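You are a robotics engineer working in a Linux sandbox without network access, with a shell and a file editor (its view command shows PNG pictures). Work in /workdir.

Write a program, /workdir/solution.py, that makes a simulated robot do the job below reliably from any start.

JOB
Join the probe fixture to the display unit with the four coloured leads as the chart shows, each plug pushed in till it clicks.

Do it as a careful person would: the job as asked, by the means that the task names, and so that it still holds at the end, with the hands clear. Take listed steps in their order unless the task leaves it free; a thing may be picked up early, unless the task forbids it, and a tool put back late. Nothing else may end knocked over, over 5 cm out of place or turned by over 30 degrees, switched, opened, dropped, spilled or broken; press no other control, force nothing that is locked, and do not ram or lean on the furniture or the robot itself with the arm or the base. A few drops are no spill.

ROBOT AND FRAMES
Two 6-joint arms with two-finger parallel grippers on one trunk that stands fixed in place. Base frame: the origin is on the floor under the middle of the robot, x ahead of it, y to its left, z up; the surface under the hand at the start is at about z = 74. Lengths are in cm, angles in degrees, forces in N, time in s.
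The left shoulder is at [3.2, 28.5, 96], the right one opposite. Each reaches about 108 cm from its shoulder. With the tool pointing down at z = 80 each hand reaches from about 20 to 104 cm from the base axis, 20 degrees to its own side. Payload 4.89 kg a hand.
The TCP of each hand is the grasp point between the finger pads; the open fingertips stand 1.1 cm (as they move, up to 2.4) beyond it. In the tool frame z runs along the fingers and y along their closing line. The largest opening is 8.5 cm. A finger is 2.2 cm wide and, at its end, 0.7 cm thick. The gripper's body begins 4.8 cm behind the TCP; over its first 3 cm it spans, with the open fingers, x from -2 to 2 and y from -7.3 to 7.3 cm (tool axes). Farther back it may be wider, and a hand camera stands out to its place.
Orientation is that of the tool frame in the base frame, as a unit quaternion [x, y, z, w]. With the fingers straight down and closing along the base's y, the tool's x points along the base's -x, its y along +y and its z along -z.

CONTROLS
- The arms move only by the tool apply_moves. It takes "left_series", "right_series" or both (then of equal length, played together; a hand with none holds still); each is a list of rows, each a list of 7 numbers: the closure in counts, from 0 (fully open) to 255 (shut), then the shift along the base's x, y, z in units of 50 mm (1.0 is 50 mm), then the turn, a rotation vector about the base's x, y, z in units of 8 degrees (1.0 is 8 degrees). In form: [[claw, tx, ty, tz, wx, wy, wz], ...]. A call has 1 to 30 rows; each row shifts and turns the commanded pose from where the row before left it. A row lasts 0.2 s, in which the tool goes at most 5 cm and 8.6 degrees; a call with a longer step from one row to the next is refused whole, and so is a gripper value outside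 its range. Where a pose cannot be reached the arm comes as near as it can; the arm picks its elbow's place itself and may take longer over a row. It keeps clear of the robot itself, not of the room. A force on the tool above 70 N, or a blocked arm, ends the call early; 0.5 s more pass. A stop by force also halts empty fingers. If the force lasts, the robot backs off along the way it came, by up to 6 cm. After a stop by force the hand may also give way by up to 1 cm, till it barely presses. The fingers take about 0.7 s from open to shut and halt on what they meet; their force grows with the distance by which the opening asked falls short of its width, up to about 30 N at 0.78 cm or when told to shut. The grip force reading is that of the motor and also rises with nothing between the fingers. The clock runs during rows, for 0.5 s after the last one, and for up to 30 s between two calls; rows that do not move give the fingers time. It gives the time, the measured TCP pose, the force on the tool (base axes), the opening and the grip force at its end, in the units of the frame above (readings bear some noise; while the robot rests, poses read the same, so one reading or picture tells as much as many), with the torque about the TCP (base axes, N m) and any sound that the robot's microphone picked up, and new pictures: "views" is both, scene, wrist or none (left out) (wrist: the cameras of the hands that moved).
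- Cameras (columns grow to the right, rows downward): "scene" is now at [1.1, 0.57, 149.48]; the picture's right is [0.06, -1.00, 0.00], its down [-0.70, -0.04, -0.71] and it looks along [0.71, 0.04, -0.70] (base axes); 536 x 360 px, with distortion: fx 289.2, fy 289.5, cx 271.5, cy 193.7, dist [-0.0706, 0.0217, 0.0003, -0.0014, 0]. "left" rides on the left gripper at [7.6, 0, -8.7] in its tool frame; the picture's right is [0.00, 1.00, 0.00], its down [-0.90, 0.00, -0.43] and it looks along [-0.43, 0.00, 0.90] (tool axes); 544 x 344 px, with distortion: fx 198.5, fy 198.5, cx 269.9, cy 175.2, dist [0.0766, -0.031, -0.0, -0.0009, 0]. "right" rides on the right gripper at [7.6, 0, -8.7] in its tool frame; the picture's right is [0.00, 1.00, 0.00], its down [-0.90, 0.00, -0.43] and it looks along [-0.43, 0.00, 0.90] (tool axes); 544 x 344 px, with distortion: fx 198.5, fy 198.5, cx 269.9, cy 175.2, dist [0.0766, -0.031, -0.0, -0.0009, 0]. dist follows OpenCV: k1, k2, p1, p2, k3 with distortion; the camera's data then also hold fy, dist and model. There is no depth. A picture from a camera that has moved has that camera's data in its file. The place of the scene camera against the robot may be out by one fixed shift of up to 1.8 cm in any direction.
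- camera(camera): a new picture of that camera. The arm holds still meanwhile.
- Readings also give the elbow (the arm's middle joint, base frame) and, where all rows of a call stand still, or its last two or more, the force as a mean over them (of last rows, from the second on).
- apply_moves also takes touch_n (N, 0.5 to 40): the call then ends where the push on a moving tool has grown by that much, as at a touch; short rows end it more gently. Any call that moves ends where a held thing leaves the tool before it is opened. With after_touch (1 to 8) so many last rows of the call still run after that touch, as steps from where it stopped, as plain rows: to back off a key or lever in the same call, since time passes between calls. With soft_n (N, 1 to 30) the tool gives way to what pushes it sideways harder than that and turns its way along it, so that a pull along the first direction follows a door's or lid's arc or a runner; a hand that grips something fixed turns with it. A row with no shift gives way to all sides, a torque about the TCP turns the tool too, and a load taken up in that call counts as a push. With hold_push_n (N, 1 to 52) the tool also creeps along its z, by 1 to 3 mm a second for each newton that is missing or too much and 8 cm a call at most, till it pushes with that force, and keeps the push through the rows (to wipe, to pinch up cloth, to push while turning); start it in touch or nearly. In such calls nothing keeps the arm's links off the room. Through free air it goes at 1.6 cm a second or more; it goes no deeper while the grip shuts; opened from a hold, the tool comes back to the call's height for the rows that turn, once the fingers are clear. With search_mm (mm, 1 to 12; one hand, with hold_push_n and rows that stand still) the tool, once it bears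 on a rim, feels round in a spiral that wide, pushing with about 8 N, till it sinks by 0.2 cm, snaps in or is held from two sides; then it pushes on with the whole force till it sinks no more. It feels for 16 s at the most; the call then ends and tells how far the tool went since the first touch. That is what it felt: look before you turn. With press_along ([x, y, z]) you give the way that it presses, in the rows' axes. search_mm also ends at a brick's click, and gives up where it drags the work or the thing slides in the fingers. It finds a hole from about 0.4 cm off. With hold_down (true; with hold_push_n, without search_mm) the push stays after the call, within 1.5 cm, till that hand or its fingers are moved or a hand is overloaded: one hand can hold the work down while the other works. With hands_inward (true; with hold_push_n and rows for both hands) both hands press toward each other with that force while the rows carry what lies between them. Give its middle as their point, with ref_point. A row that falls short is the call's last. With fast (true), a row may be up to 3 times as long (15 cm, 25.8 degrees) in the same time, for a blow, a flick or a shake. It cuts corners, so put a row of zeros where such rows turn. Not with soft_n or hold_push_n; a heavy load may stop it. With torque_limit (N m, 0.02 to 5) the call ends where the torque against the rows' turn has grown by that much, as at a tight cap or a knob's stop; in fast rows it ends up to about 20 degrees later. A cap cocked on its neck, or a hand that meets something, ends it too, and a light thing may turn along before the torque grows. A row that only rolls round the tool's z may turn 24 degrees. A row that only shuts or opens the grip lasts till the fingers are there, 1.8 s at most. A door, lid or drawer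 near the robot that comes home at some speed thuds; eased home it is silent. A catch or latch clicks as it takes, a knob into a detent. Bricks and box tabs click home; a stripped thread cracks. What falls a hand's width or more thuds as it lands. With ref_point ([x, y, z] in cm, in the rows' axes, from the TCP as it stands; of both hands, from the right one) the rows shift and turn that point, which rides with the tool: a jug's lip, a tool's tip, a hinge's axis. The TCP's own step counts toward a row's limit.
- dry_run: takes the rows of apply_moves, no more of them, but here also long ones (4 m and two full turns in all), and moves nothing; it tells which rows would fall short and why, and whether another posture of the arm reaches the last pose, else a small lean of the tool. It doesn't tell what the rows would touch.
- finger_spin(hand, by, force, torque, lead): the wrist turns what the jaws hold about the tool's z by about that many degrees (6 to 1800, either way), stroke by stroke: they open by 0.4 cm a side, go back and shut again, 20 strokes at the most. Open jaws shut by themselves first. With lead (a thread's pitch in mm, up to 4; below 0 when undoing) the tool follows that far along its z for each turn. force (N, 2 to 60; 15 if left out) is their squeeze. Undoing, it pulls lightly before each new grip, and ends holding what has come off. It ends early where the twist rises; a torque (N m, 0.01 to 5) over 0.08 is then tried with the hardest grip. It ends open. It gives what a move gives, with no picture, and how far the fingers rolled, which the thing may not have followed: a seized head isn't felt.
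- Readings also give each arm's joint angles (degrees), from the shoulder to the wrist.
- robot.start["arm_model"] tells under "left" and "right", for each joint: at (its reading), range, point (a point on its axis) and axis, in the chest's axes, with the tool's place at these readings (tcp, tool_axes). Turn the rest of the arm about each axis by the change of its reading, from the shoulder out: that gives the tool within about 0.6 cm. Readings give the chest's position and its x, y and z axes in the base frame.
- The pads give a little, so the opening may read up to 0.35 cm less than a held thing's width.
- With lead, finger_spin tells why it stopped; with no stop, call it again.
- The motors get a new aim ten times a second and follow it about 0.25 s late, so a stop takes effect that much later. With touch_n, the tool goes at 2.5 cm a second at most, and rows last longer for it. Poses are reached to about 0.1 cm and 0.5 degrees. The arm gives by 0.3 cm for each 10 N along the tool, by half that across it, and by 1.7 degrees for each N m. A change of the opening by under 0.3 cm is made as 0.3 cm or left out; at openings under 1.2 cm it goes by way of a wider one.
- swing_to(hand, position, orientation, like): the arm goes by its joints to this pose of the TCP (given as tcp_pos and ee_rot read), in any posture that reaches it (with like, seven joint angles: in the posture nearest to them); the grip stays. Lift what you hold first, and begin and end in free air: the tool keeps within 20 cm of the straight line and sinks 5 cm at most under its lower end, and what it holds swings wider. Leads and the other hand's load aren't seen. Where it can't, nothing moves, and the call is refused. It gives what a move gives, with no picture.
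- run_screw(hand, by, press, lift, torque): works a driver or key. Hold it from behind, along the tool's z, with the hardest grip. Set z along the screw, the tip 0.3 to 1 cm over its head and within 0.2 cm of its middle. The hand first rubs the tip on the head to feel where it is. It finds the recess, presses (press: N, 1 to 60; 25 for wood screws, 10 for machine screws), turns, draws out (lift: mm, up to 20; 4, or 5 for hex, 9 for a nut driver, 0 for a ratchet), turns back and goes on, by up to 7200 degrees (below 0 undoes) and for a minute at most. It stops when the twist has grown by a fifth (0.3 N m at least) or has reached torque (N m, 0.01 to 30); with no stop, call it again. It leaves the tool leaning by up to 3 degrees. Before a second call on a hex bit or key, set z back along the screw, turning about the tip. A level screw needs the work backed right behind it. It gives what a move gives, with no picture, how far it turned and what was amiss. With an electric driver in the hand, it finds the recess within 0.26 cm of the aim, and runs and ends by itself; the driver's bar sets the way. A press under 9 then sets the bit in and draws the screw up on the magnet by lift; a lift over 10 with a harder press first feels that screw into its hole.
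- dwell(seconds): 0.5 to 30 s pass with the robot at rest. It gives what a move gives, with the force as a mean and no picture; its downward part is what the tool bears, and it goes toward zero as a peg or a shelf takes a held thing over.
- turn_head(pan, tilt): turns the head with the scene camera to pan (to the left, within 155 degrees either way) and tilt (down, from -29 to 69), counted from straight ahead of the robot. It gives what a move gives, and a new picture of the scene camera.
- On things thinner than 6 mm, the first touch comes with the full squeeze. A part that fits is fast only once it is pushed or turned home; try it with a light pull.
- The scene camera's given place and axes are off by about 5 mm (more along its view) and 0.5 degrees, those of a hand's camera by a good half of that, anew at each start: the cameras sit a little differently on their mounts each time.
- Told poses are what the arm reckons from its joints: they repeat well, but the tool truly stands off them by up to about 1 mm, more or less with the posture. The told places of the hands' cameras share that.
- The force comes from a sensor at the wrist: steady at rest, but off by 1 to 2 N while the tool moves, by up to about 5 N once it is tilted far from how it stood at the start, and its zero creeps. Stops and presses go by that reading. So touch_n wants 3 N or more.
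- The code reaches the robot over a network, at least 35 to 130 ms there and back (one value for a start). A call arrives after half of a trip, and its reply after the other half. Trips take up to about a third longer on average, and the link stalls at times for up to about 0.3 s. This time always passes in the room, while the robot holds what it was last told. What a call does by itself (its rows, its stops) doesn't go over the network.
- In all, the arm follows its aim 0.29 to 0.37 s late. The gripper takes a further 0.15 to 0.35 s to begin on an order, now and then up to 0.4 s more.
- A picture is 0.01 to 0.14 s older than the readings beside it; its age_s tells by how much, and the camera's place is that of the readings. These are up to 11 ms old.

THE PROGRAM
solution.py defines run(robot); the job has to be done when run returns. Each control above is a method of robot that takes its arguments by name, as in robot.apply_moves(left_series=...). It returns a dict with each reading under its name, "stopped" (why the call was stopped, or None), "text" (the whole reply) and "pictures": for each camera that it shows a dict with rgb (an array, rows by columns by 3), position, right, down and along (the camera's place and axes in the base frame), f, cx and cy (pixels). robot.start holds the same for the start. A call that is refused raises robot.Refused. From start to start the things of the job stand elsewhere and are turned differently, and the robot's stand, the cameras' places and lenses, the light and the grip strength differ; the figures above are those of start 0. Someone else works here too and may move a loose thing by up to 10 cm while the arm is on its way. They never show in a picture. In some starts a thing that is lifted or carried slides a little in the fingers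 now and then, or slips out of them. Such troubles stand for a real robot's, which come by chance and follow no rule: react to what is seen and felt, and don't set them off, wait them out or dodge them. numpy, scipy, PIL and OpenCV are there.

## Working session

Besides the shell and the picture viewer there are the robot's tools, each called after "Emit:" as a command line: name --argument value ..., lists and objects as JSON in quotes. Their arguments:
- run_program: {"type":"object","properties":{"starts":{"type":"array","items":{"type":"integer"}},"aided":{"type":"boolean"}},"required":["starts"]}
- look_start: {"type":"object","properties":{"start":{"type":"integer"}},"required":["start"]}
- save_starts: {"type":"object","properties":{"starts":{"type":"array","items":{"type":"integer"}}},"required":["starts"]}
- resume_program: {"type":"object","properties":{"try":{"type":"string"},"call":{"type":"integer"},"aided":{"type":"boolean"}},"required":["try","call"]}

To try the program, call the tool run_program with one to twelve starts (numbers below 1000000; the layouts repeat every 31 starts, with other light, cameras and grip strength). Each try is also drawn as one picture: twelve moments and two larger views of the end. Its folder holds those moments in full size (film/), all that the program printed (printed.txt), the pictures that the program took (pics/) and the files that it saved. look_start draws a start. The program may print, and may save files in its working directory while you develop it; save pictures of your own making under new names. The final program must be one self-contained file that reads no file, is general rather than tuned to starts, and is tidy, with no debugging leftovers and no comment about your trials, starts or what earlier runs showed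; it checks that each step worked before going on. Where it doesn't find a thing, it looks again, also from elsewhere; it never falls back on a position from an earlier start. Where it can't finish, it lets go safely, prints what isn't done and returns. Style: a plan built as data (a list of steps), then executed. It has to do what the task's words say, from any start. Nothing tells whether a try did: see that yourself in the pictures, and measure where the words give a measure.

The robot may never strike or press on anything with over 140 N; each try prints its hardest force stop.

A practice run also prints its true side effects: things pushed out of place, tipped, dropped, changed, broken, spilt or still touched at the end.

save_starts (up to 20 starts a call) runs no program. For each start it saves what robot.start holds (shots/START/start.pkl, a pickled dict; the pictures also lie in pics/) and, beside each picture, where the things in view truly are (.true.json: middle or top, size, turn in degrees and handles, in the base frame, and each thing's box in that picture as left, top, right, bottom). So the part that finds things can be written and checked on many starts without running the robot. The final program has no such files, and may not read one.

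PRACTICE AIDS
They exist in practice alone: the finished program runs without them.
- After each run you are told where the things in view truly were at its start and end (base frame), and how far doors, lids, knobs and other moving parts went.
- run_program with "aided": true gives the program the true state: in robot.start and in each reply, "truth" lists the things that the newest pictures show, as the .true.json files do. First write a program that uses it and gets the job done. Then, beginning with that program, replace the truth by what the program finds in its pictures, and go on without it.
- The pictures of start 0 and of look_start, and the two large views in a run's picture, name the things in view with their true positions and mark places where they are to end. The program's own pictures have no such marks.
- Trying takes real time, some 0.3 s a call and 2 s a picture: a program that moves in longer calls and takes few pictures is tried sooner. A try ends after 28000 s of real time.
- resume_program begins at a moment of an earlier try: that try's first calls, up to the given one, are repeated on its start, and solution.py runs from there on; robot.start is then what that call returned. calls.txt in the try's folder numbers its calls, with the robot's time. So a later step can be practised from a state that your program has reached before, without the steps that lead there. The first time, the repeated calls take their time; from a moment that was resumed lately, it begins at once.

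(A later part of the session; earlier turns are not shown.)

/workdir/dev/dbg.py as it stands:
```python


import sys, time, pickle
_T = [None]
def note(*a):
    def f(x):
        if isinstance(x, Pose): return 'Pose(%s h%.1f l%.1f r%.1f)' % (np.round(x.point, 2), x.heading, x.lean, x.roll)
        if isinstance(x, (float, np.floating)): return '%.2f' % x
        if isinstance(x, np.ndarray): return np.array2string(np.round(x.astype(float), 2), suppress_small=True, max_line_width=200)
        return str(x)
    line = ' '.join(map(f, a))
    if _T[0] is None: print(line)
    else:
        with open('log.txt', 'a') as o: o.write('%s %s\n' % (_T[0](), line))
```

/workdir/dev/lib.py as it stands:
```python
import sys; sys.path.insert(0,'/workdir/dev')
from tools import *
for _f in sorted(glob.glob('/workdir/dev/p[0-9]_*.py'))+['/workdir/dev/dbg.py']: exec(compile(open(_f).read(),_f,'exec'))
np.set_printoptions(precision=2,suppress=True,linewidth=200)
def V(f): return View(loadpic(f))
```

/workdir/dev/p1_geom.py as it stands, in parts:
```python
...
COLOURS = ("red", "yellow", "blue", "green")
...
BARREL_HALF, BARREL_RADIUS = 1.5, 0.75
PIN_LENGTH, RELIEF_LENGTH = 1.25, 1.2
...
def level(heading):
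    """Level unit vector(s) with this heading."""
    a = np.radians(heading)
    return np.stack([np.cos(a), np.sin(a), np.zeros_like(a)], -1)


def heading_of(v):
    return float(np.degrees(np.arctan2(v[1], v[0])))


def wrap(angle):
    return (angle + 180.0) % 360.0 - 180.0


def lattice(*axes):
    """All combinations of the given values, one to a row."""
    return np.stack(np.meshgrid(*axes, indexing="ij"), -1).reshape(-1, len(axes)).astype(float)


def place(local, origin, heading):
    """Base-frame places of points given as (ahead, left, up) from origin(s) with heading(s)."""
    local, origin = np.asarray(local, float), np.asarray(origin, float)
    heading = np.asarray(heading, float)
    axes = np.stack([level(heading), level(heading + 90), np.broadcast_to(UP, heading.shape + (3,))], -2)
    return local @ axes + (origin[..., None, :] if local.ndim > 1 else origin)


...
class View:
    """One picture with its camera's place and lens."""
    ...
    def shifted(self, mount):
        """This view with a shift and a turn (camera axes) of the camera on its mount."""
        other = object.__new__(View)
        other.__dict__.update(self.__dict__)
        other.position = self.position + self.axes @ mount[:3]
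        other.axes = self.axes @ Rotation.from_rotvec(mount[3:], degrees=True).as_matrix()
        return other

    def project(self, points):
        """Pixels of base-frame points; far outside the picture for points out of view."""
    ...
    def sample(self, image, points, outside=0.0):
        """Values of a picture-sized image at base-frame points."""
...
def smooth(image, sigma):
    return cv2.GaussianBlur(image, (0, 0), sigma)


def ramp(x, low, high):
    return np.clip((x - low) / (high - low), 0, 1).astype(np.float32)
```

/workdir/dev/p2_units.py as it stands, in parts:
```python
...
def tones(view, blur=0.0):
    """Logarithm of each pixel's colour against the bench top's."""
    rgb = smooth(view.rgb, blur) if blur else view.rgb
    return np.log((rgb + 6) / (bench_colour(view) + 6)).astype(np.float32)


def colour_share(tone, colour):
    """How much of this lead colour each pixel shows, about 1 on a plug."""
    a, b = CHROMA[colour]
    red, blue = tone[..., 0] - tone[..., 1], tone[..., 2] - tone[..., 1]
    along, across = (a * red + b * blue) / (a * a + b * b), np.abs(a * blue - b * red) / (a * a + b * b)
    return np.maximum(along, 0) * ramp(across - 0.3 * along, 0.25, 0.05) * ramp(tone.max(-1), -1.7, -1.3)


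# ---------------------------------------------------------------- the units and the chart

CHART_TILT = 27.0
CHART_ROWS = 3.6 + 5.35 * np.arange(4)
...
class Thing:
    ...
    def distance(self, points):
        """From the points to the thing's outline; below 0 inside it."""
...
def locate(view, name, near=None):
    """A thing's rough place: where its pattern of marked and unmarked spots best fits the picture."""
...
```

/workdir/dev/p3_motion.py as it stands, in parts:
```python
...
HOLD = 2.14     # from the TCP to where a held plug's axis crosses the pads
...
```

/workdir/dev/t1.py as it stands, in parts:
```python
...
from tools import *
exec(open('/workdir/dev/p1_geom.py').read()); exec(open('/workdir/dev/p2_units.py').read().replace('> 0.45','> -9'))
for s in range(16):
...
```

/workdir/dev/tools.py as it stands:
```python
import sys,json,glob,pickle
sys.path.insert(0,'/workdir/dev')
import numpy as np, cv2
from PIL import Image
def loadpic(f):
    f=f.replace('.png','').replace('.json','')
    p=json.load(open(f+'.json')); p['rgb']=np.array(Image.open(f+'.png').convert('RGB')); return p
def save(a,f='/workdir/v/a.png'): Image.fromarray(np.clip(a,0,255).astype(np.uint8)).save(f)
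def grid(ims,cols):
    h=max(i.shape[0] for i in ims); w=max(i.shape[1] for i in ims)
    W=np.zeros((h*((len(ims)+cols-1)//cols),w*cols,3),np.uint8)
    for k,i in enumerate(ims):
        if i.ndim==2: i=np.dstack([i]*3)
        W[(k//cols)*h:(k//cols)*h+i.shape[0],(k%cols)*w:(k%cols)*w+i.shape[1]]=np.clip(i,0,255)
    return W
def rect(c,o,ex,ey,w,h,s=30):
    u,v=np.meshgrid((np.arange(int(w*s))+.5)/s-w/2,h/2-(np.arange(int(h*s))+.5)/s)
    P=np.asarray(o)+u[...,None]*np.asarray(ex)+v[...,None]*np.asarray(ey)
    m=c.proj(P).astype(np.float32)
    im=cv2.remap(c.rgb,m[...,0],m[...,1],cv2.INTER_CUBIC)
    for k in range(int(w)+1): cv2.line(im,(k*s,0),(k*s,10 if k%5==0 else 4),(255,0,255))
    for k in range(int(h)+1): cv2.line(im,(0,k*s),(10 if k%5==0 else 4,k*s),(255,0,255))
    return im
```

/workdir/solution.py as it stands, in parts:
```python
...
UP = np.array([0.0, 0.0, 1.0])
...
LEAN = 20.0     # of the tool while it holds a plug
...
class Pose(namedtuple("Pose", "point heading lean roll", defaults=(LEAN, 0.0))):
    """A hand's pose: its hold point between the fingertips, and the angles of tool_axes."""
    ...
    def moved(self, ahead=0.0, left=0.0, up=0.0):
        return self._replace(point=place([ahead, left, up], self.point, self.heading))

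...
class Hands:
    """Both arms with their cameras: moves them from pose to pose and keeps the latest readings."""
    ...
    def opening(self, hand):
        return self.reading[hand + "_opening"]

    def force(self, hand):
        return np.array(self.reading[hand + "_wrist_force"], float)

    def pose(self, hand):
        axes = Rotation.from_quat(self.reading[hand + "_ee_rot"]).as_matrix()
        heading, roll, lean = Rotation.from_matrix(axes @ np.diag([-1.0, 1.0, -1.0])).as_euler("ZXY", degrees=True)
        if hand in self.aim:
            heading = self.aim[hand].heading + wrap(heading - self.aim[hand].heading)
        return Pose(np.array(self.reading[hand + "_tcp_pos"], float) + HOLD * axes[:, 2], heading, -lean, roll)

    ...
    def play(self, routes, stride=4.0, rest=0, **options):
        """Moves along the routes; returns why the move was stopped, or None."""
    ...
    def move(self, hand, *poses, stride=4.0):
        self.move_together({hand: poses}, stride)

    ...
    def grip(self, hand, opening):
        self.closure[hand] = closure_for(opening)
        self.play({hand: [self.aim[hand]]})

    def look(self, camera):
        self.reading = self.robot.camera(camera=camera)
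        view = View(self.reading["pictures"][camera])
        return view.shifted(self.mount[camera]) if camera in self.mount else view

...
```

```bash
cd /workdir; cat > dev/p4_plugs.py <<'EOF'


# ---------------------------------------------------------------- finding plugs and cords

class Plug(namedtuple("Plug", "colour centre heading pitch", defaults=(0.0,))):
    """A plug: its barrel's centre and the way its pin points."""

    @property
    def axes(self):
        """Columns: towards the pin, to the left, up."""
        return Rotation.from_euler("ZY", [self.heading, -self.pitch], degrees=True).as_matrix()

    def point(self, ahead):
        return self.centre + np.multiply.outer(ahead, self.axes[:, 0])


def in_sight(view, points, things):
    """Whether the bench at these points is neither under nor behind any of the things."""
    shares = np.linspace(0, 0.45, 12)
    lines = points[..., None, :] + shares[:, None] * (view.position - points)[..., None, :]
    return np.min([thing.distance(lines).min(-1) for thing in things], 0) > 0.2


def spot_plugs(view, colour, bench_z, things):
    """Plugs of one colour that lie on the bench, as (score, plug), the likeliest first."""
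    tone = tones(view)
    share = ramp(colour_share(tone, colour), 0.15, 0.65)
    black = ramp(-tone.max(-1), 0.45, 1.0)
    step, height = 0.2, bench_z + BARREL_RADIUS
    xs, ys = np.arange(30, 112, step), np.arange(-70, 80, step)
    grid = lattice(xs, ys, [height]).reshape(len(xs), len(ys), 3)
    thick = smooth(view.sample(share, grid), 0.55 / step)
    peaks = np.argwhere((thick == cv2.dilate(thick, np.ones((11, 11)))) & (thick > 0.45))
    peaks = peaks[np.argsort(-thick[tuple(peaks.T)])[:60]]
    centres = grid[tuple(peaks.T)]
    terms = [(share, 1.0, lattice([-1.1, -0.4, 0.4, 1.1], [-0.42, 0, 0.42], [0])),
             (share, -0.5, lattice([-0.8, 0, 0.8], [-1.35, 1.35], [0])),
             (share, -0.4, lattice([2.3, 2.8], [-0.3, 0, 0.3], [0])),
             (share, -0.2, lattice([-2.3], [-0.4, 0, 0.4], [0])),
             (black, 0.35, lattice([-2.0, -2.3], [0], [0])),
             (share, 0.15, lattice([-3.2, -3.8], [0], [0]))]
    found = []
    for centre in centres[in_sight(view, centres, things)][:12]:
        poses = [*centre[:2], 0] + lattice(np.arange(-1, 1.1, 0.25), np.arange(-1, 1.1, 0.25), np.arange(-180, 180, 10))
        for spread in (0.25, 0.0):
            origins = np.c_[poses[:, :2], np.full(len(poses), height)]
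            score = sum(weight * view.sample(image, place(spots, origins, poses[:, 2])).mean(1)
                        for image, weight, spots in terms)
            best = poses[np.argmax(score)]
            steps = np.linspace(-spread, spread, 7)
            poses = best + lattice(steps, steps, 36 * steps)
        found.append((float(score.max()), Plug(colour, np.array([best[0], best[1], height]), wrap(best[2]))))
    return apart(sorted(found, key=lambda item: -item[0]))


def apart(scored):
    """Of (score, plug) pairs, best first, those that are not a second sighting of an earlier one."""
    kept = []
    for score, plug in scored:
        if all(np.linalg.norm(plug.centre - other.centre) > 2.5 for _, other in kept):
            kept.append((score, plug))
    return kept


def outline_distance(view, plug, rings, pixels):
    """Pixels' distance outside the picture of a round part, given as (place on the axis, radius) pairs."""
    turns = np.linspace(0, 2 * np.pi, 48, endpoint=False)
    circle = np.c_[np.cos(turns), np.sin(turns)]
    rim = view.project(np.concatenate([plug.point(ahead) + radius * circle @ plug.axes[:, 1:].T for ahead, radius in rings]))
    hull = cv2.convexHull(rim.astype(np.float32), returnPoints=False).ravel()
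    edges = np.roll(rim[hull], -1, 0) - rim[hull]
    normals = edges[:, ::-1] * [1, -1] / np.maximum(np.linalg.norm(edges, axis=1), 1e-9)[:, None]
    return (pixels @ normals.T - (rim[hull] * normals).sum(1)).max(1)


BARREL = [(-BARREL_HALF, 0.65), (0.1 - BARREL_HALF, BARREL_RADIUS), (BARREL_HALF - 0.1, BARREL_RADIUS), (BARREL_HALF, 0.65)]
RELIEF = [(-BARREL_HALF, 0.42), (-BARREL_HALF - RELIEF_LENGTH, 0.3)]
CORD_START = [(-BARREL_HALF - RELIEF_LENGTH, 0.36), (-BARREL_HALF - RELIEF_LENGTH - 2, 0.7)]


def fit_plug(view, guess, doubts):
    """Fits the barrel's outline to a close picture; returns the plug and the share of misfit.

    The doubts say how far the guess may be off: ahead, left, up, in heading and in pitch.
    """
    share = colour_share(tones(view), guess.colour)
    everywhere = lattice(np.arange(share.shape[1]), np.arange(share.shape[0]))

    def varied(x):
        return Plug(guess.colour, guess.centre + guess.axes @ x[:3], guess.heading + x[3], guess.pitch + x[4])

    x = np.zeros(6)
    scale = np.r_[doubts, 0.3]
    for margin, blur in ((9, 2.0), (4, 0.0)):
        plug = varied(x)
        pixels = everywhere[np.abs(everywhere - view.project(plug.centre)).max(1) < 60]
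        inside = outline_distance(view, plug, BARREL, pixels)
        pixels = pixels[(inside < margin) & (outline_distance(view, plug, CORD_START, pixels) > 1)]
        if len(pixels) < 50:
            return guess, 1.0
        rows, columns = pixels[:, 1].astype(int), pixels[:, 0].astype(int)
        full = max(np.percentile(share[rows, columns], 88), 0.45)
        seen = ramp(share / full, 0.1, 0.75)
        seen = (smooth(seen, blur) if blur else seen)[rows, columns]
        softness = 0.55 * np.hypot(0.7, blur)
        from_behind = (view.position - plug.point(-BARREL_HALF)) @ plug.axes[:, 0] < 0

        def errors(y):
            trial = varied(y)
            cover = 0.5 - 0.5 * np.tanh((outline_distance(view, trial, BARREL, pixels) - y[5]) / (2 * softness))
            if from_behind:
                cover *= 0.5 + 0.5 * np.tanh((outline_distance(view, trial, RELIEF, pixels) + y[5]) / (2 * softness))
            return np.r_[(cover - seen) / 0.3, y / scale]

        fit = least_squares(errors, x, x_scale=scale, loss="soft_l1", diff_step=None, max_nfev=30)
        x = fit.x
    wrong = np.abs(0.3 * fit.fun[:len(pixels)]) > 0.5
    note("   fit", guess.colour, x, wrong.sum() / max(seen.sum(), 1.0), full)
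    return varied(x), wrong.sum() / max(seen.sum(), 1.0)
EOF
cat > dev/t3.py <<'EOF'
from lib import *
for s in range(16):
    d=pickle.load(open(f'/workdir/shots/{s}/start.pkl','rb'))
    note=lambda *a:None
    sv=View(d['pictures']['scene']); things=[locate(sv,n) for n in ('fixture','display','chart')]; things=[t for t in things if t]
    T=[t for t in json.load(open(f'/workdir/shots/{s}/pics/000_scene.true.json'))['things'] if 'plug' in t['name']]
    t0=time.time()
    for cam in ['left','right','scene']:
        v=View(d['pictures'][cam]); out=[];bad=[]
        for c in COLOURS:
            for sc,p in spot_plugs(v,c,74,things):
                e=[(np.linalg.norm(p.centre-t['centre']),t) for t in T if t['name'].startswith(c)]; dd,t=min(e,key=lambda x:x[0])
                if dd<3: out.append('%s%.2f/%d'%(c[0],sc,wrap(2*(p.heading-t['yaw']-90))/2)+('!' if p.heading*(p.centre[1]-8)<0 else ''))
                else: bad.append((round(sc,2),c[0],p.centre[:2].round().tolist()))
        print(s,cam[0],' '.join(out),'|',sorted(bad)[::-1][:2])
EOF
cd dev; time python3 t3.py
```

```text
locate fixture [83.3  11.08  7.6 ] 0.91
locate display [ 77.2  -12.85  -1.6 ] 1.00
locate chart [ 82.   -44.97  -6.8 ] 0.77
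0 l r1.37/-1 r1.31/-2 y1.37/-1 y1.28/-3 g1.41/2 g1.31/0 | [(0.99, 'b', [42.0, 77.0]), (0.93, 'b', [54.0, 77.0])]
0 r r1.38/-1 r1.37/-1 y1.31/0 y1.27/2 b1.35/2 b1.34/-1 g1.38/-1 g1.35/0 | [(1.03, 'b', [44.0, 40.0]), (0.97, 'b', [100.0, 73.0])]
0 s r1.32/2 r1.27/-5 y1.22/5 y1.21/-3 g1.31/2 g1.24/-3 | [(0.9, 'b', [42.0, 39.0]), (0.78, 'b', [42.0, 53.0])]
locate fixture [93.38 22.88 25.6 ] 0.73
locate display [85.95  2.75 -2.8 ] 0.91
locate chart [ 85.98 -29.47 -10.6 ] 0.66
1 l r1.37/-1 r1.36/0 y1.38/2 y1.30/-1 b1.37/1 b0.75/-51! g1.41/1 g1.34/-4 | [(0.77, 'b', [53.0, -10.0]), (0.76, 'b', [53.0, 63.0])]
1 r r1.35/-4 r1.34/-1 y1.37/-2 y1.26/-1 b1.35/-2 b1.28/1 g1.41/1 g1.33/-1 | [(1.12, 'b', [53.0, 28.0]), (1.02, 'b', [50.0, 46.0])]
1 s r1.27/-1 r1.18/3 y1.20/1 y0.98/-1 g1.34/1 g1.27/-2 | [(0.88, 'b', [51.0, 58.0]), (0.87, 'b', [52.0, 67.0])]
locate fixture [82.1 22.6  8.2] 0.76
locate display [86.73  0.7  -2.2 ] 1.00
locate chart [ 94.48 -30.77  -9.8 ] 0.38
2 l r1.39/-1 r1.17/-4 y1.37/2 y1.30/5 b1.29/0 g1.41/0 g1.37/4 | [(1.22, 'b', [110.0, -33.0]), (1.02, 'b', [109.0, -44.0])]
2 r r1.43/-1 r1.41/-4 y1.46/-1 y1.45/2 b1.46/-3 b1.44/3 g1.47/1 g1.46/3 | [(1.22, 'g', [98.0, -39.0]), (1.05, 'b', [108.0, -44.0])]
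2 s r1.33/-1 r1.02/-4 y1.20/2 y1.07/5 g1.30/1 g1.22/-5 | [(1.03, 'b', [52.0, 59.0]), (0.88, 'b', [51.0, 65.0])]
locate fixture [79.43 19.18 23.4 ] 0.71
locate display [78.1  -2.05  3.8 ] 1.00
locate chart [ 89.4  -32.87 -22.6 ] 0.57
3 l r1.25/-3 r1.13/-3 y1.26/-8 y1.15/3 b1.32/0 b1.17/0 g1.33/1 g1.26/1 | [(0.87, 'b', [49.0, -13.0]), (0.85, 'b', [49.0, 58.0])]
3 r r1.43/-3 r1.38/0 y1.39/-8 b1.42/0 b1.41/0 g1.46/1 g1.43/1 | [(0.96, 'b', [47.0, 40.0]), (0.91, 'b', [50.0, 36.0])]
3 s r1.23/-3 y1.18/-1 y0.98/-7 g1.29/-2 | [(1.44, 'g', [64.0, -26.0]), (1.21, 'r', [74.0, -10.0])]
locate fixture [78.95 11.5  -6.8 ] 0.97
locate display [ 82.93 -13.15   1.6 ] 1.00
locate chart [ 90.3 -43.4 -21.8] 0.66
4 l r1.45/84 r1.40/-1 y1.39/-1 y1.25/0 g1.42/-1 g1.38/2 | [(1.08, 'b', [103.0, 73.0]), (0.99, 'b', [48.0, 77.0])]
4 r r1.36/-4 r1.33/84 y1.36/-1 y1.29/0 b1.38/2 b1.25/2 g1.35/2 g1.26/2 | [(1.01, 'b', [47.0, 17.0]), (0.76, 'b', [47.0, 22.0])]
4 s r1.25/-1 r1.17/88 y1.15/2 y1.08/0 g1.27/2 g1.07/-5 | [(0.92, 'b', [46.0, 49.0]), (0.79, 'b', [36.0, 50.0])]
locate fixture [91.98 14.68  6.8 ] 0.77
locate display [82.28 -7.12 -1.4 ] 1.00
locate chart [ 85.88 -41.25 -17.2 ] 0.49
5 l r1.23/0 r1.15/-4 y1.26/0 y1.17/63 b1.33/-1 b1.06/2 g1.31/-3 g1.25/1 | [(0.94, 'b', [81.0, 78.0]), (0.87, 'b', [47.0, 80.0])]
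5 r r1.20/0 y1.39/60 y1.32/3 b1.38/-1 b1.29/-1 g1.35/3 g0.84/4 | [(1.08, 'b', [49.0, 26.0]), (1.07, 'b', [49.0, 19.0])]
5 s r0.97/-1 r0.90/7 y0.91/69 y0.82/3 g1.10/1 g0.98/6 | [(0.75, 'b', [44.0, 80.0]), (0.74, 'b', [44.0, 58.0])]
locate fixture [80.43 12.    9.6 ] 0.78
locate display [75.73 -8.87 -0.8 ] 0.99
locate chart [ 76.48 -41.07  -5.2 ] 0.61
6 l r1.44/-4 y1.48/-1 b1.45/2 b1.40/-1 g1.50/3 g1.49/-1 | [(1.04, 'b', [44.0, 81.0]), (0.96, 'b', [77.0, 80.0])]
6 r r1.21/-4 r1.13/-1 y1.26/2 y1.08/-1 b1.13/2 b1.02/-1 g1.28/3 g1.06/-1 | [(0.97, 'b', [43.0, 37.0]), (0.72, 'b', [44.0, 31.0])]
6 s r1.22/-1 r1.10/2 y1.13/-1 y1.03/-4 g1.31/2 g1.13/3 | [(0.91, 'b', [32.0, 66.0]), (0.88, 'b', [40.0, 41.0])]
locate fixture [83.38 10.6   6.8 ] 0.89
locate display [ 85.58 -12.47  -3.  ] 1.00
locate chart [ 87.53 -43.87  -5.2 ] 0.75
7 l r1.39/-2 r1.34/-2 y1.41/1 y1.38/0 g1.38/-1 g1.38/0 | [(0.89, 'b', [50.0, 76.0]), (0.85, 'b', [61.0, 77.0])]
7 r r1.44/-2 r1.40/-5 y1.39/-2 y1.36/0 b1.40/-1 b1.38/-1 g1.43/2 g1.40/-1 | [(0.91, 'b', [101.0, 73.0]), (0.9, 'b', [48.0, 42.0])]
7 s r1.25/-2 r1.25/4 y1.26/-3 y1.19/4 g1.32/0 g1.25/-7 | [(0.89, 'b', [51.0, 53.0]), (0.84, 'b', [46.0, 74.0])]
locate fixture [76.73 15.95 -9.8 ] 0.97
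locate display [72.88 -9.45  2.2 ] 0.99
locate chart [ 82.55 -39.6  -21.  ] 0.76
8 l r1.38/-2 r1.38/0 y1.40/-1 y1.36/-1 b1.38/1 b1.32/-3 g1.44/-2 g1.44/2 | [(1.04, 'b', [94.0, 78.0]), (0.92, 'b', [37.0, 80.0])]
8 r r1.37/-2 r1.31/0 y1.39/-1 y1.31/-1 b1.34/1 b1.33/-2 g1.37/2 g1.29/-2 | [(1.07, 'b', [40.0, 42.0]), (0.87, 'b', [104.0, 79.0])]
8 s r1.35/-5 r1.34/3 y1.31/-4 y1.29/2 g1.37/4 g1.36/2 | [(0.94, 'b', [36.0, 50.0]), (0.9, 'b', [36.0, 41.0])]
locate fixture [79.88 14.1  18.  ] 0.91
locate display [83.9  -7.77 -0.8 ] 1.00
locate chart [ 85.5 -41.1 -18. ] 0.67
9 l r1.44/-4 r1.22/0 y1.46/0 y1.45/-3 b1.44/2 b1.39/-1 g1.43/1 g1.41/1 | [(0.99, 'b', [86.0, 79.0]), (0.9, 'b', [51.0, 81.0])]
9 r r1.33/-1 r1.26/-3 y1.29/0 y1.16/0 b1.24/-4 b1.16/-1 g1.31/1 g1.20/-2 | [(0.99, 'b', [103.0, 76.0]), (0.93, 'b', [49.0, 44.0])]
9 s r1.29/-3 r1.23/-4 y1.18/-3 y1.10/0 g1.22/-8 g1.11/-5 | [(0.92, 'b', [50.0, 51.0]), (0.89, 'b', [50.0, 58.0])]
locate fixture [81.08 11.8   3.8 ] 0.86
locate display [ 82.43 -12.3   -0.8 ] 1.00
locate chart [ 90.68 -43.87 -10.4 ] 0.66
10 l r1.45/-2 r1.40/-2 y1.41/-1 y1.35/-1 g1.41/0 g1.36/0 | [(0.91, 'b', [47.0, 77.0]), (0.9, 'b', [68.0, 77.0])]
10 r r1.34/-2 r1.26/1 y1.26/-1 y1.21/-1 b1.40/2 b1.36/-1 g1.37/3 g1.36/3 | [(0.94, 'b', [101.0, 73.0]), (0.92, 'b', [46.0, 40.0])]
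10 s r1.10/-2 r1.01/-6 y1.19/2 y1.15/-1 g1.32/3 g1.31/0 | [(0.9, 'b', [32.0, 49.0]), (0.85, 'b', [48.0, 57.0])]
locate fixture [83.2   7.58 12.8 ] 0.83
locate display [ 85.78 -13.3   -0.8 ] 1.00
locate chart [ 92.7  -45.15 -18.8 ] 0.73
11 l r1.34/0 r1.34/-3 y1.40/2 y1.37/-3 g1.36/1 g1.36/0 | [(0.97, 'b', [51.0, 76.0]), (0.94, 'b', [63.0, 76.0])]
11 r r1.23/-3 y1.39/-3 y1.33/-1 b1.40/-1 b1.34/-2 g1.39/1 g1.37/0 | [(0.97, 'b', [55.0, 9.0]), (0.92, 'b', [55.0, 24.0])]
11 s r1.21/-2 r1.18/3 y1.33/-7 y1.12/5 g1.36/-2 g1.35/3 | [(0.91, 'b', [51.0, 53.0]), (0.85, 'b', [73.0, 75.0])]
locate fixture [92.43 20.2   2.2 ] 0.84
locate display [85.13 -3.35  5.2 ] 1.00
locate chart [ 93.   -32.42 -31.6 ] 0.57
12 l r1.36/3 r1.33/-2 y1.39/0 y1.37/-1 b1.38/1 b1.31/-1 g1.41/1 g1.32/2 | [(0.9, 'b', [52.0, -4.0]), (0.84, 'b', [53.0, -9.0])]
12 r r1.32/0 r1.10/-9 y1.38/-1 y1.34/0 b1.38/1 b1.38/-5 g1.38/2 g1.37/-2 | [(0.97, 'b', [47.0, 26.0]), (0.88, 'b', [54.0, 25.0])]
12 s r1.17/3 r1.15/-6 y1.32/3 y1.27/-1 g1.34/1 g1.28/-1 | [(0.93, 'b', [49.0, 62.0]), (0.78, 'b', [45.0, 62.0])]
locate fixture [81.   17.88 33.8 ] 0.71
locate display [76.  -3.8 -0.8] 1.00
locate chart [ 79.15 -33.22 -28.6 ] 0.75
13 l r1.48/-4 y1.46/-2 y1.42/0 b1.43/1 b1.40/1 g1.46/3 | [(0.86, 'b', [45.0, 79.0])]
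13 r r1.35/-1 r1.18/-4 y1.25/0 y1.22/2 b1.30/-2 b1.23/2 g1.33/0 g1.19/-1 | [(1.04, 'b', [43.0, 44.0]), (0.8, 'b', [45.0, 37.0])]
13 s r1.35/0 r1.35/-4 y1.30/-2 y1.15/-3 b1.37/2 g1.37/-1 g1.36/0 | [(0.91, 'b', [41.0, -45.0]), (0.88, 'b', [41.0, 61.0])]
locate fixture [89.83 26.68 19.4 ] 0.82
locate display [88.    2.28  6.8 ] 1.00
locate chart [ 92.8  -30.67 -11.2 ] 0.56
14 l r1.39/0 r1.29/-1 y1.38/-1 y1.35/-2 b1.36/3 b1.29/0 g1.40/0 g1.33/2 | [(0.86, 'b', [53.0, 56.0]), (0.76, 'b', [53.0, 64.0])]
14 r r1.32/-1 r1.30/3 y1.36/-2 y1.27/1 b1.31/-3 b1.26/0 g1.31/-1 g1.26/2 | [(0.93, 'b', [47.0, 56.0]), (0.86, 'b', [53.0, 44.0])]
14 s r1.13/-3 r1.00/-1 y1.23/2 y1.10/1 g1.18/0 g1.06/-1 | [(0.89, 'b', [51.0, 58.0]), (0.87, 'b', [52.0, 67.0])]
locate fixture [77.83  8.95  6.8 ] 0.94
locate display [ 78.6  -12.87  -0.2 ] 1.00
locate chart [ 81.08 -45.07 -19.4 ] 0.69
15 l r1.35/1 r1.18/-2 y1.31/0 y1.21/0 g1.32/0 g1.24/0 | [(0.98, 'b', [42.0, 77.0]), (0.97, 'b', [98.0, 74.0])]
15 r r1.38/-2 r1.19/-2 y1.36/0 y1.34/0 b1.25/1 b1.19/0 g1.31/0 | []
15 s r1.21/-2 r1.12/-2 y1.15/3 y1.10/0 g1.19/2 g1.13/0 | [(0.89, 'b', [43.0, 53.0]), (0.83, 'b', [42.0, 48.0])]
real	0m33.275s
user	0m29.969s
sys	0m2.774s
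```

```bash
cd /workdir; python3 - <<'EOF'
s=open('/workdir/dev/p4_plugs.py').read()
s=s.replace('''    peaks = np.argwhere((thick == cv2.dilate(thick, np.ones((11, 11)))) & (thick > 0.45))
''','''    bare = smooth(view.sample(bare_bench(tone), grid), 3.0 / step)
    peaks = np.argwhere((thick == cv2.dilate(thick, np.ones((11, 11)))) & (thick > 0.45) & (bare > 0.25))
''')
open('/workdir/dev/p4_plugs.py','w').write(s)
s=open('/workdir/dev/p2_units.py').read()
s=s.replace('''

# ---------------------------------------------------------------- the units''','''

def bare_bench(tone):
    """How much each pixel looks like the bare bench top, lit or in shadow."""
    tone = smooth(tone, 1.0)
    tint = np.hypot(tone[..., 0] - tone[..., 1], tone[..., 2] - tone[..., 1])
    return ramp(tint, 0.12, 0.07) * ramp(tone[..., 1], -1.0, -0.7)


# ---------------------------------------------------------------- the units''',1)
open('/workdir/dev/p2_units.py','w').write(s)
EOF
cat > dev/t3.py <<'EOF'
from lib import *
note=lambda *a:None
ims=[]
for s in range(16):
    d=pickle.load(open(f'/workdir/shots/{s}/start.pkl','rb'))
    sv=View(d['pictures']['scene']); things=[locate(sv,n) for n in ('fixture','display','chart')]; things=[t for t in things if t]
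    T=[t for t in json.load(open(f'/workdir/shots/{s}/pics/000_scene.true.json'))['things'] if 'plug' in t['name']]
    o=[]
    for cam in ['left','right','scene']:
        v=View(d['pictures'][cam]); out=[];bad=[]
        if s<3: ims.append(bare_bench(tones(v))[::2,::2]*255)
        for c in COLOURS:
            for sc,p in spot_plugs(v,c,74,things):
                e=[(np.linalg.norm(p.centre-t['centre']),t) for t in T if t['name'].startswith(c)]; dd,t=min(e,key=lambda x:x[0])
                if dd<4: out.append(sc)
                else: bad.append((round(sc,2),c[0],p.centre[:2].round().tolist()))
        o.append((cam[0],len(out),round(min(out),2),sorted(bad)[::-1][:1]))
    print(s,*o)
m=np.array([0,.36,-.23,-.21,-.03,-.05])
P='/workdir/runs/005_start0/pics/'
from base import Cam
for f in ['003','006','009','010','026']:
    v=V(P+f+'_left').shifted(m); raw=V(P+f+'_left')
    # tool pose from the told camera pose
    A=raw.axes@np.array([[0,1,0],[-.9022,0,-.4314],[-.4314,0,.9022]]); tcp=raw.position-A@np.array([7.65,0,-8.67])
    h=heading_of(A[:,1])-90; hold=tcp+HOLD*A[:,2]
    g=Plug('yellow',hold+0.2*level(h),h,0); t=time.time()
    p,e=fit_plug(v,g,[.5,.2,.5,3,8]); print(f,hold,g.axes.T@(p.centre-g.centre),round(p.heading-h,1),round(p.pitch,1),round(e,3),round(time.time()-t,2))
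    c=v.project(p.centre).astype(int); im=cv2.resize(v.rgb[c[1]-30:c[1]+30,c[0]-30:c[0]+30],(268,268),interpolation=cv2.INTER_CUBIC)
    px=(lattice(np.arange(268),np.arange(268))+.5)*60/268-.5+c-30
    for rings in (BARREL,RELIEF):
        dd=outline_distance(v,p,rings,px).reshape(268,268).T; im[np.abs(dd)<.12]=(255,0,255)
    ims.append(im[::-1,::-1])
save(np.vstack([grid(ims[:5],5)[:,:1340],grid(ims[9:],5)]))
EOF
cd dev; time python3 t3.py
```

```text
locate fixture [83.3  11.08  7.6 ] 0.91
locate display [ 77.2  -12.85  -1.6 ] 1.00
locate chart [ 82.   -44.97  -6.8 ] 0.77
0 ('l', 8, 1.18, [(0.8, 'b', [44.0, 49.0])]) ('r', 8, 1.27, []) ('s', 8, 1.17, [(0.95, 'b', [95.0, 72.0])])
locate fixture [93.38 22.88 25.6 ] 0.73
locate display [85.95  2.75 -2.8 ] 0.91
locate chart [ 85.98 -29.47 -10.6 ] 0.66
1 ('l', 8, 0.75, [(0.63, 'b', [53.0, -20.0])]) ('r', 8, 1.26, [(1.12, 'b', [53.0, 28.0])]) ('s', 8, 0.98, [(0.73, 'b', [51.0, -41.0])])
locate fixture [82.1 22.6  8.2] 0.76
locate display [86.73  0.7  -2.2 ] 1.00
locate chart [ 94.48 -30.77  -9.8 ] 0.38
2 ('l', 8, 1.17, [(1.22, 'b', [110.0, -33.0])]) ('r', 8, 1.41, [(1.22, 'g', [98.0, -39.0])]) ('s', 8, 1.02, [(1.01, 'b', [51.0, -43.0])])
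locate fixture [79.43 19.18 23.4 ] 0.71
locate display [78.1  -2.05  3.8 ] 1.00
locate chart [ 89.4  -32.87 -22.6 ] 0.57
3 ('l', 8, 1.13, [(0.87, 'b', [49.0, -13.0])]) ('r', 7, 1.38, [(0.91, 'b', [50.0, 36.0])]) ('s', 8, 0.98, [])
locate fixture [78.95 11.5  -6.8 ] 0.97
locate display [ 82.93 -13.15   1.6 ] 1.00
locate chart [ 90.3 -43.4 -21.8] 0.66
4 ('l', 8, 1.25, []) ('r', 8, 1.25, []) ('s', 8, 1.0, [(0.73, 'b', [47.0, -54.0])])
locate fixture [91.98 14.68  6.8 ] 0.77
locate display [82.28 -7.12 -1.4 ] 1.00
locate chart [ 85.88 -41.25 -17.2 ] 0.49
5 ('l', 8, 1.06, [(0.94, 'b', [81.0, 78.0])]) ('r', 7, 0.84, [(1.08, 'b', [49.0, 26.0])]) ('s', 8, 0.82, [(0.96, 'b', [69.0, 77.0])])
locate fixture [80.43 12.    9.6 ] 0.78
locate display [75.73 -8.87 -0.8 ] 0.99
locate chart [ 76.48 -41.07  -5.2 ] 0.61
6 ('l', 6, 1.4, [(0.89, 'b', [84.0, 81.0])]) ('r', 8, 1.02, []) ('s', 8, 0.94, [(0.87, 'b', [39.0, -47.0])])
locate fixture [83.38 10.6   6.8 ] 0.89
locate display [ 85.58 -12.47  -3.  ] 1.00
locate chart [ 87.53 -43.87  -5.2 ] 0.75
7 ('l', 8, 1.33, [(0.79, 'b', [54.0, 44.0])]) ('r', 8, 1.36, [(0.91, 'b', [101.0, 73.0])]) ('s', 8, 1.09, [])
locate fixture [76.73 15.95 -9.8 ] 0.97
locate display [72.88 -9.45  2.2 ] 0.99
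locate chart [ 82.55 -39.6  -21.  ] 0.76
8 ('l', 8, 1.32, [(1.04, 'b', [94.0, 78.0])]) ('r', 8, 1.29, [(1.07, 'b', [40.0, 42.0])]) ('s', 8, 1.29, [(1.02, 'b', [62.0, 75.0])])
locate fixture [79.88 14.1  18.  ] 0.91
locate display [83.9  -7.77 -0.8 ] 1.00
locate chart [ 85.5 -41.1 -18. ] 0.67
9 ('l', 8, 1.22, [(0.99, 'b', [86.0, 79.0])]) ('r', 8, 1.16, [(0.99, 'b', [103.0, 76.0])]) ('s', 8, 1.09, [(1.0, 'b', [50.0, -51.0])])
locate fixture [81.08 11.8   3.8 ] 0.86
locate display [ 82.43 -12.3   -0.8 ] 1.00
locate chart [ 90.68 -43.87 -10.4 ] 0.66
10 ('l', 8, 1.35, [(0.82, 'b', [50.0, 56.0])]) ('r', 8, 1.21, [(0.9, 'b', [49.0, 16.0])]) ('s', 8, 1.01, [(0.86, 'b', [70.0, 73.0])])
locate fixture [83.2   7.58 12.8 ] 0.83
locate display [ 85.78 -13.3   -0.8 ] 1.00
locate chart [ 92.7  -45.15 -18.8 ] 0.73
11 ('l', 8, 1.34, [(0.85, 'b', [54.0, 46.0])]) ('r', 7, 1.23, [(0.97, 'b', [55.0, 9.0])]) ('s', 8, 1.12, [(0.86, 'b', [103.0, 71.0])])
locate fixture [92.43 20.2   2.2 ] 0.84
locate display [85.13 -3.35  5.2 ] 1.00
locate chart [ 93.   -32.42 -31.6 ] 0.57
12 ('l', 8, 1.31, [(0.9, 'b', [52.0, -4.0])]) ('r', 8, 1.1, [(0.88, 'b', [54.0, 25.0])]) ('s', 8, 1.15, [(1.04, 'b', [49.0, -47.0])])
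locate fixture [81.   17.88 33.8 ] 0.71
locate display [76.  -3.8 -0.8] 1.00
locate chart [ 79.15 -33.22 -28.6 ] 0.75
13 ('l', 6, 1.4, [(0.86, 'b', [45.0, 79.0])]) ('r', 8, 1.18, [(0.8, 'b', [45.0, 37.0])]) ('s', 8, 1.15, [(0.91, 'b', [41.0, -45.0])])
locate fixture [89.83 26.68 19.4 ] 0.82
locate display [88.    2.28  6.8 ] 1.00
locate chart [ 92.8  -30.67 -11.2 ] 0.56
14 ('l', 8, 1.29, [(0.86, 'b', [53.0, 56.0])]) ('r', 8, 1.26, [(0.68, 'b', [53.0, -37.0])]) ('s', 8, 0.98, [(0.88, 'b', [52.0, -42.0])])
locate fixture [77.83  8.95  6.8 ] 0.94
locate display [ 78.6  -12.87  -0.2 ] 1.00
locate chart [ 81.08 -45.07 -19.4 ] 0.69
15 ('l', 8, 1.05, []) ('r', 7, 1.19, []) ('s', 8, 1.02, [(0.89, 'b', [96.0, 73.0])])
   fit yellow [ 0.11  0.11 -0.16 -0.72  1.24 -0.38] 0.03 0.98
003 [64.47 41.39 74.7 ] [ 0.11  0.11 -0.16] -0.7 1.2 0.031 0.35
   fit yellow [ 0.53  0.16 -0.39 -0.18  0.18  0.02] 0.22 1.02
006 [64.42 41.41 82.71] [ 0.53  0.16 -0.39] -0.2 0.2 0.22 0.35
   fit yellow [ 0.27  0.21 -0.14  1.2   3.87 -0.16] 0.08 1.08
009 [76.92 12.47 77.75] [ 0.27  0.21 -0.14] 1.2 3.9 0.08 0.28
   fit yellow [ 0.21  0.22 -0.1   1.49  4.17 -0.33] 0.07 1.16
010 [79.27 12.83 77.84] [ 0.21  0.22 -0.1 ] 1.5 4.2 0.072 0.24
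   fit yellow [ 0.12  0.23 -0.04  1.34  4.13 -0.42] 0.05 1.28
026 [80.96 12.96 78.  ] [ 0.12  0.23 -0.04] 1.3 4.1 0.051 0.28
real	0m37.250s
user	0m35.993s
sys	0m2.953s
```

View /workdir/v/a.png

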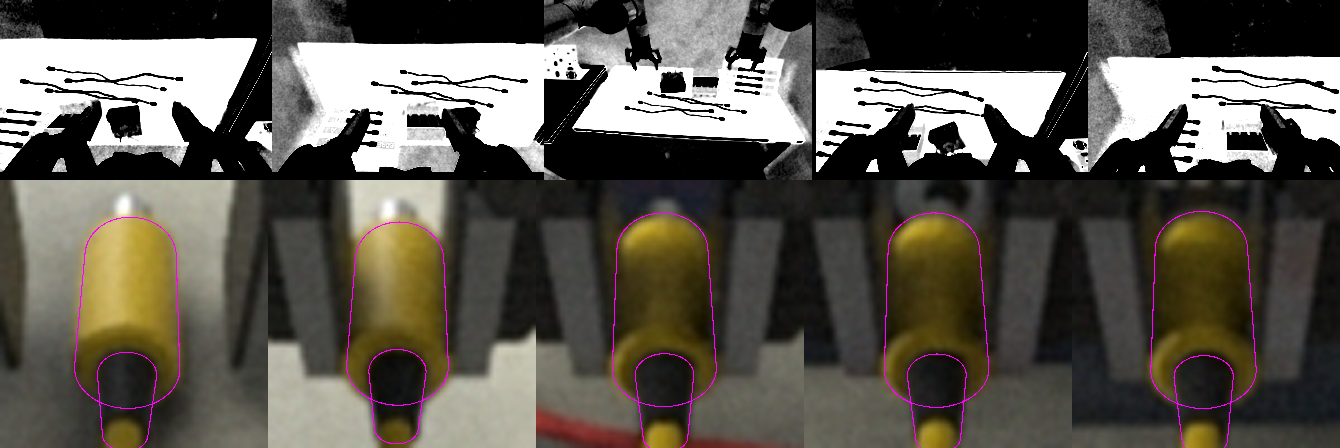

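```bash
cd /workdir; cat > dev/ex5.py <<'EOF'

def run(robot):
    h=Hands(robot); _T[0]=lambda:h.reading['t']
    g=Pose(np.array([64.5,41.6,74.75]),86).moved(-0.2)
    h.grip('left',2.8); h.move('left',g.moved(up=6)); h.move('left',g,stride=1.5); h.grip('left',0)
    home=Pose(np.array([92.8,12.4,78.0])-10*level(8)+2.3*level(98),8).moved(-1.7,-0.05)
    h.move('left',g.moved(up=8),home.moved(-6,0,4),home.moved(-2.0),stride=2.5)
    for dl,du,dh,dp in [(0,0,0,0),(.3,0,0,0),(-.3,0,0,0),(0,.3,0,0),(0,-.3,0,0),(.42,0,0,0),(-.42,0,0,0),(0,.42,0,0),(0,-.42,0,0),(.55,0,0,0),(0,-.55,0,0),(0,.55,0,0),(0,0,8,0),(0,0,0,8),(0,0,0,-8),(0,0,15,0),(0,0,0,15),(0,0,0,0)]:
        p=home.moved(0,dl,du); tip=p.moved(2.95).point
        q=p._replace(heading=p.heading+dh,lean=LEAN+dp)
        q=q._replace(point=tip-2.95*Plug('',0,q.heading,dp).axes[:,0])
        f=level(8)
        h.move('left',q._replace(point=q.point-1.8*f),stride=1)
        st=h.play({'left':[q._replace(point=q.point-0.3*f)]},stride=0.15,rest=3)
        d=place([0,0,0],[0,0,0],0)+np.array([f,level(98),UP])@(h.pose('left').point-q.point)
        F=np.array([f,level(98),UP])@h.force('left')
        note((dl,du,dh,dp),'at',d,'F',F,h.opening('left'),st,[l for l in h.reading['text'].split('\n') if 'heard' in l])
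        h.play({'left':[q._replace(point=q.point-1.8*f)]},stride=0.3)
    v=h.look('left')
    h.move('left',home.moved(-1.6),stride=1)
    st=h.play({'left':[home.moved(1.3)]},stride=0.15,touch_n=28); note(st,h.pose('left'),home,h.force('left'),h.reading['text'][-400:])
    for k in range(8):
        h.play({'left':[h.aim['left'].moved(-0.15)]},stride=0.15,rest=3); note('back',(h.pose('left').point-home.point)@level(8),h.force('left')@level(8),[l for l in h.reading['text'].split('\n') if 'heard' in l])
    print(open('log.txt').read()[-3500:])
EOF
cat dev/p[0-9]_*.py dev/dbg.py dev/ex5.py > solution.py
```

```text
(no output)
```

Emit:
run_program --starts '[0]' --aided true

```text
start 0: the program crashed; ended at 10 s after 5 calls; force stops 0; side effects: none; picture: runs/007_start0/film.png
truly, at the start (base frame, cm): red lead middle [72.3, -10.7, 74.4]; red plug middle [78.6, 18.1, 74.7], turned -15.0 degrees; red plug middle [66.0, -39.6, 74.7], turned 168.0 degrees; yellow lead middle [64.3, 12.4, 74.5]; yellow plug middle [64.5, 41.6, 74.7], turned 176.0 degrees; yellow plug middle [65.6, -17.0, 74.7], turned -2.0 degrees; blue lead middle [75.7, 0.2, 74.3]; blue plug middle [80.5, 29.2, 74.7], turned 168.0 degrees; blue plug middle [71.4, -29.0, 74.7], turned -9.0 degrees; green lead middle [65.1, 5.2, 74.3]; green plug middle [70.6, 33.9, 74.7], turned 170.0 degrees; green plug middle [59.2, -23.5, 74.7], turned 171.0 degrees
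truly, at the end (base frame, cm): red lead middle [72.3, -10.7, 74.4]; red plug middle [78.6, 18.1, 74.7], turned -15.0 degrees; red plug middle [66.0, -39.6, 74.7], turned 168.0 degrees; yellow lead middle [64.6, 12.4, 74.5]; yellow plug middle [67.7, 41.1, 74.7], turned 160.0 degrees; yellow plug middle [65.6, -17.0, 74.7], turned -1.0 degrees; blue lead middle [75.7, 0.2, 74.3]; blue plug middle [80.5, 29.2, 74.7], turned 168.0 degrees; blue plug middle [71.4, -29.0, 74.7], turned -9.0 degrees; green lead middle [65.1, 5.2, 74.3]; green plug middle [70.6, 33.9, 74.7], turned 170.0 degrees; green plug middle [59.1, -23.5, 74.7], turned 171.0 degrees; probe fixture middle [92.8, 12.4, 81.3], turned -82.0 degrees
Traceback (most recent call last):
  File "solution.py", line 579, in run
    h.move('left',g.moved(up=8),home.moved(-6,0,4),home.moved(-2.0),stride=2.5)
    ~~~~~~^^^^^^^^^^^^^^^^^^^^^^^^^^^^^^^^^^^^^^^^^^^^^^^^^^^^^^^^^^^^^^^^^^^^^
  File "solution.py", line 393, in move
    self.move_together({hand: poses}, stride)
    ~~~~~~~~~~~~~~~~~~^^^^^^^^^^^^^^^^^^^^^^^
  File "solution.py", line 400, in move_together
    raise Trouble("a move was stopped: " + stopped)
<run_path>.Trouble: a move was stopped: stopped in row 8 (left hand): the held thing left the tool; the commanded pose is now the measured one
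```

```bash
cd /workdir; R=runs/007_start0; cat $R/calls.txt; ls $R $R/film | tr '\n' ' '; python3 - <<'EOF'
import sys; sys.path.insert(0,'/workdir/dev')
from tools import *
fs=sorted(glob.glob('/workdir/runs/007_start0/film/*.png'))
ims=[np.array(Image.open(f).convert('RGB')) for f in fs]; print(ims[0].shape)
save(grid([cv2.resize(i[120:260,100:300],None,fx=1.7,fy=1.7,interpolation=cv2.INTER_CUBIC) for i in ims[4:]],4))
EOF
```

```text
1 1.7 s apply_moves
2 5.2 s apply_moves
3 6.7 s apply_moves
4 8.2 s apply_moves
5 10.3 s apply_moves
runs/007_start0: calls.txt film film.png pics printed.txt solution.py  runs/007_start0/film: 00_0s.png 01_0s.png 02_5s.png 03_5s.png 04_5s.png 05_5s.png 06_10s.png 07_10s.png 08_10s.png 09_10s.png 10_10s.png 11_10s.png (400, 640, 3)
```

View /workdir/v/a.png

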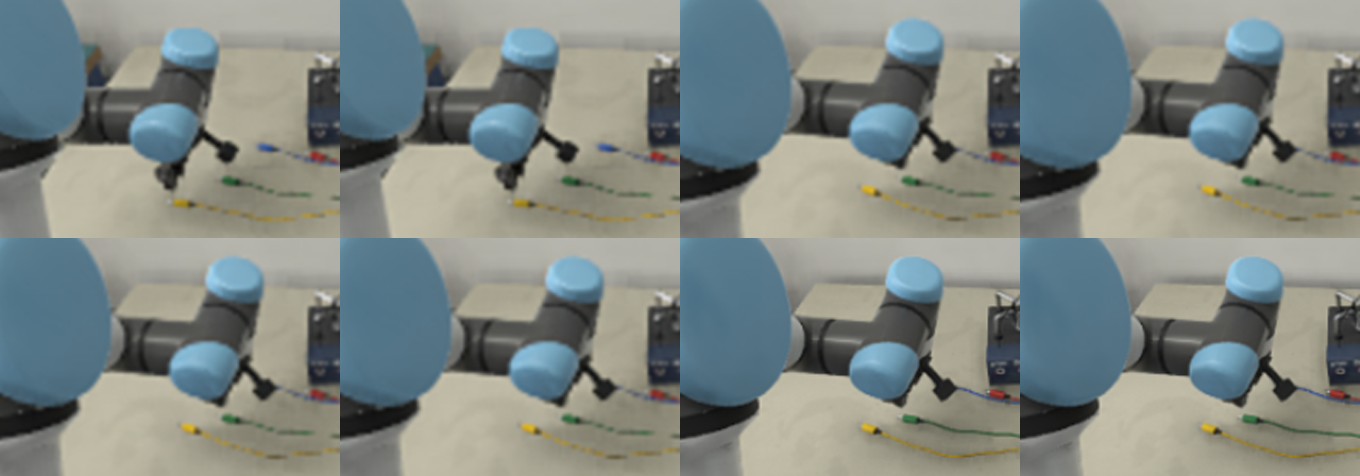

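```bash
cd /workdir; python3 - <<'EOF'
s=open('/workdir/dev/ex5.py').read()
a=s.index("    g=Pose("); b=s.index("    for dl,du")
s=s[:a]+'''    home=Pose(np.array([92.8,12.4,78.0])-10*level(8)+2.3*level(98),8).moved(-1.7,-0.05)
    c,hd=np.array([64.5,41.6,74.75]),86
    for k in range(4):
        g=Pose(c,hd).moved(-0.2)
        h.grip('left',2.8); h.move('left',g.moved(up=6)); h.move('left',g,stride=1.5); h.grip('left',0); note('grip',h.opening('left'),h.reading['left_gripper_force'])
        try:
            h.move('left',g.moved(up=8),home.moved(-6,0,4),home.moved(-2.0),stride=2.5); break
        except Trouble as e:
            note(e); h.move('left',g.moved(up=15))
            t=max([t for t in robot.camera(camera='left')['truth'] if t['name']=='yellow plug'],key=lambda t:t['centre'][1]); c=np.array(t['centre']); c[2]=74.75; hd=(t['yaw']+90)%180
'''+s[b:]
open('/workdir/dev/ex5.py','w').write(s)
EOF
cat dev/p[0-9]_*.py dev/dbg.py dev/ex5.py > solution.py
```

```text
(no output)
```

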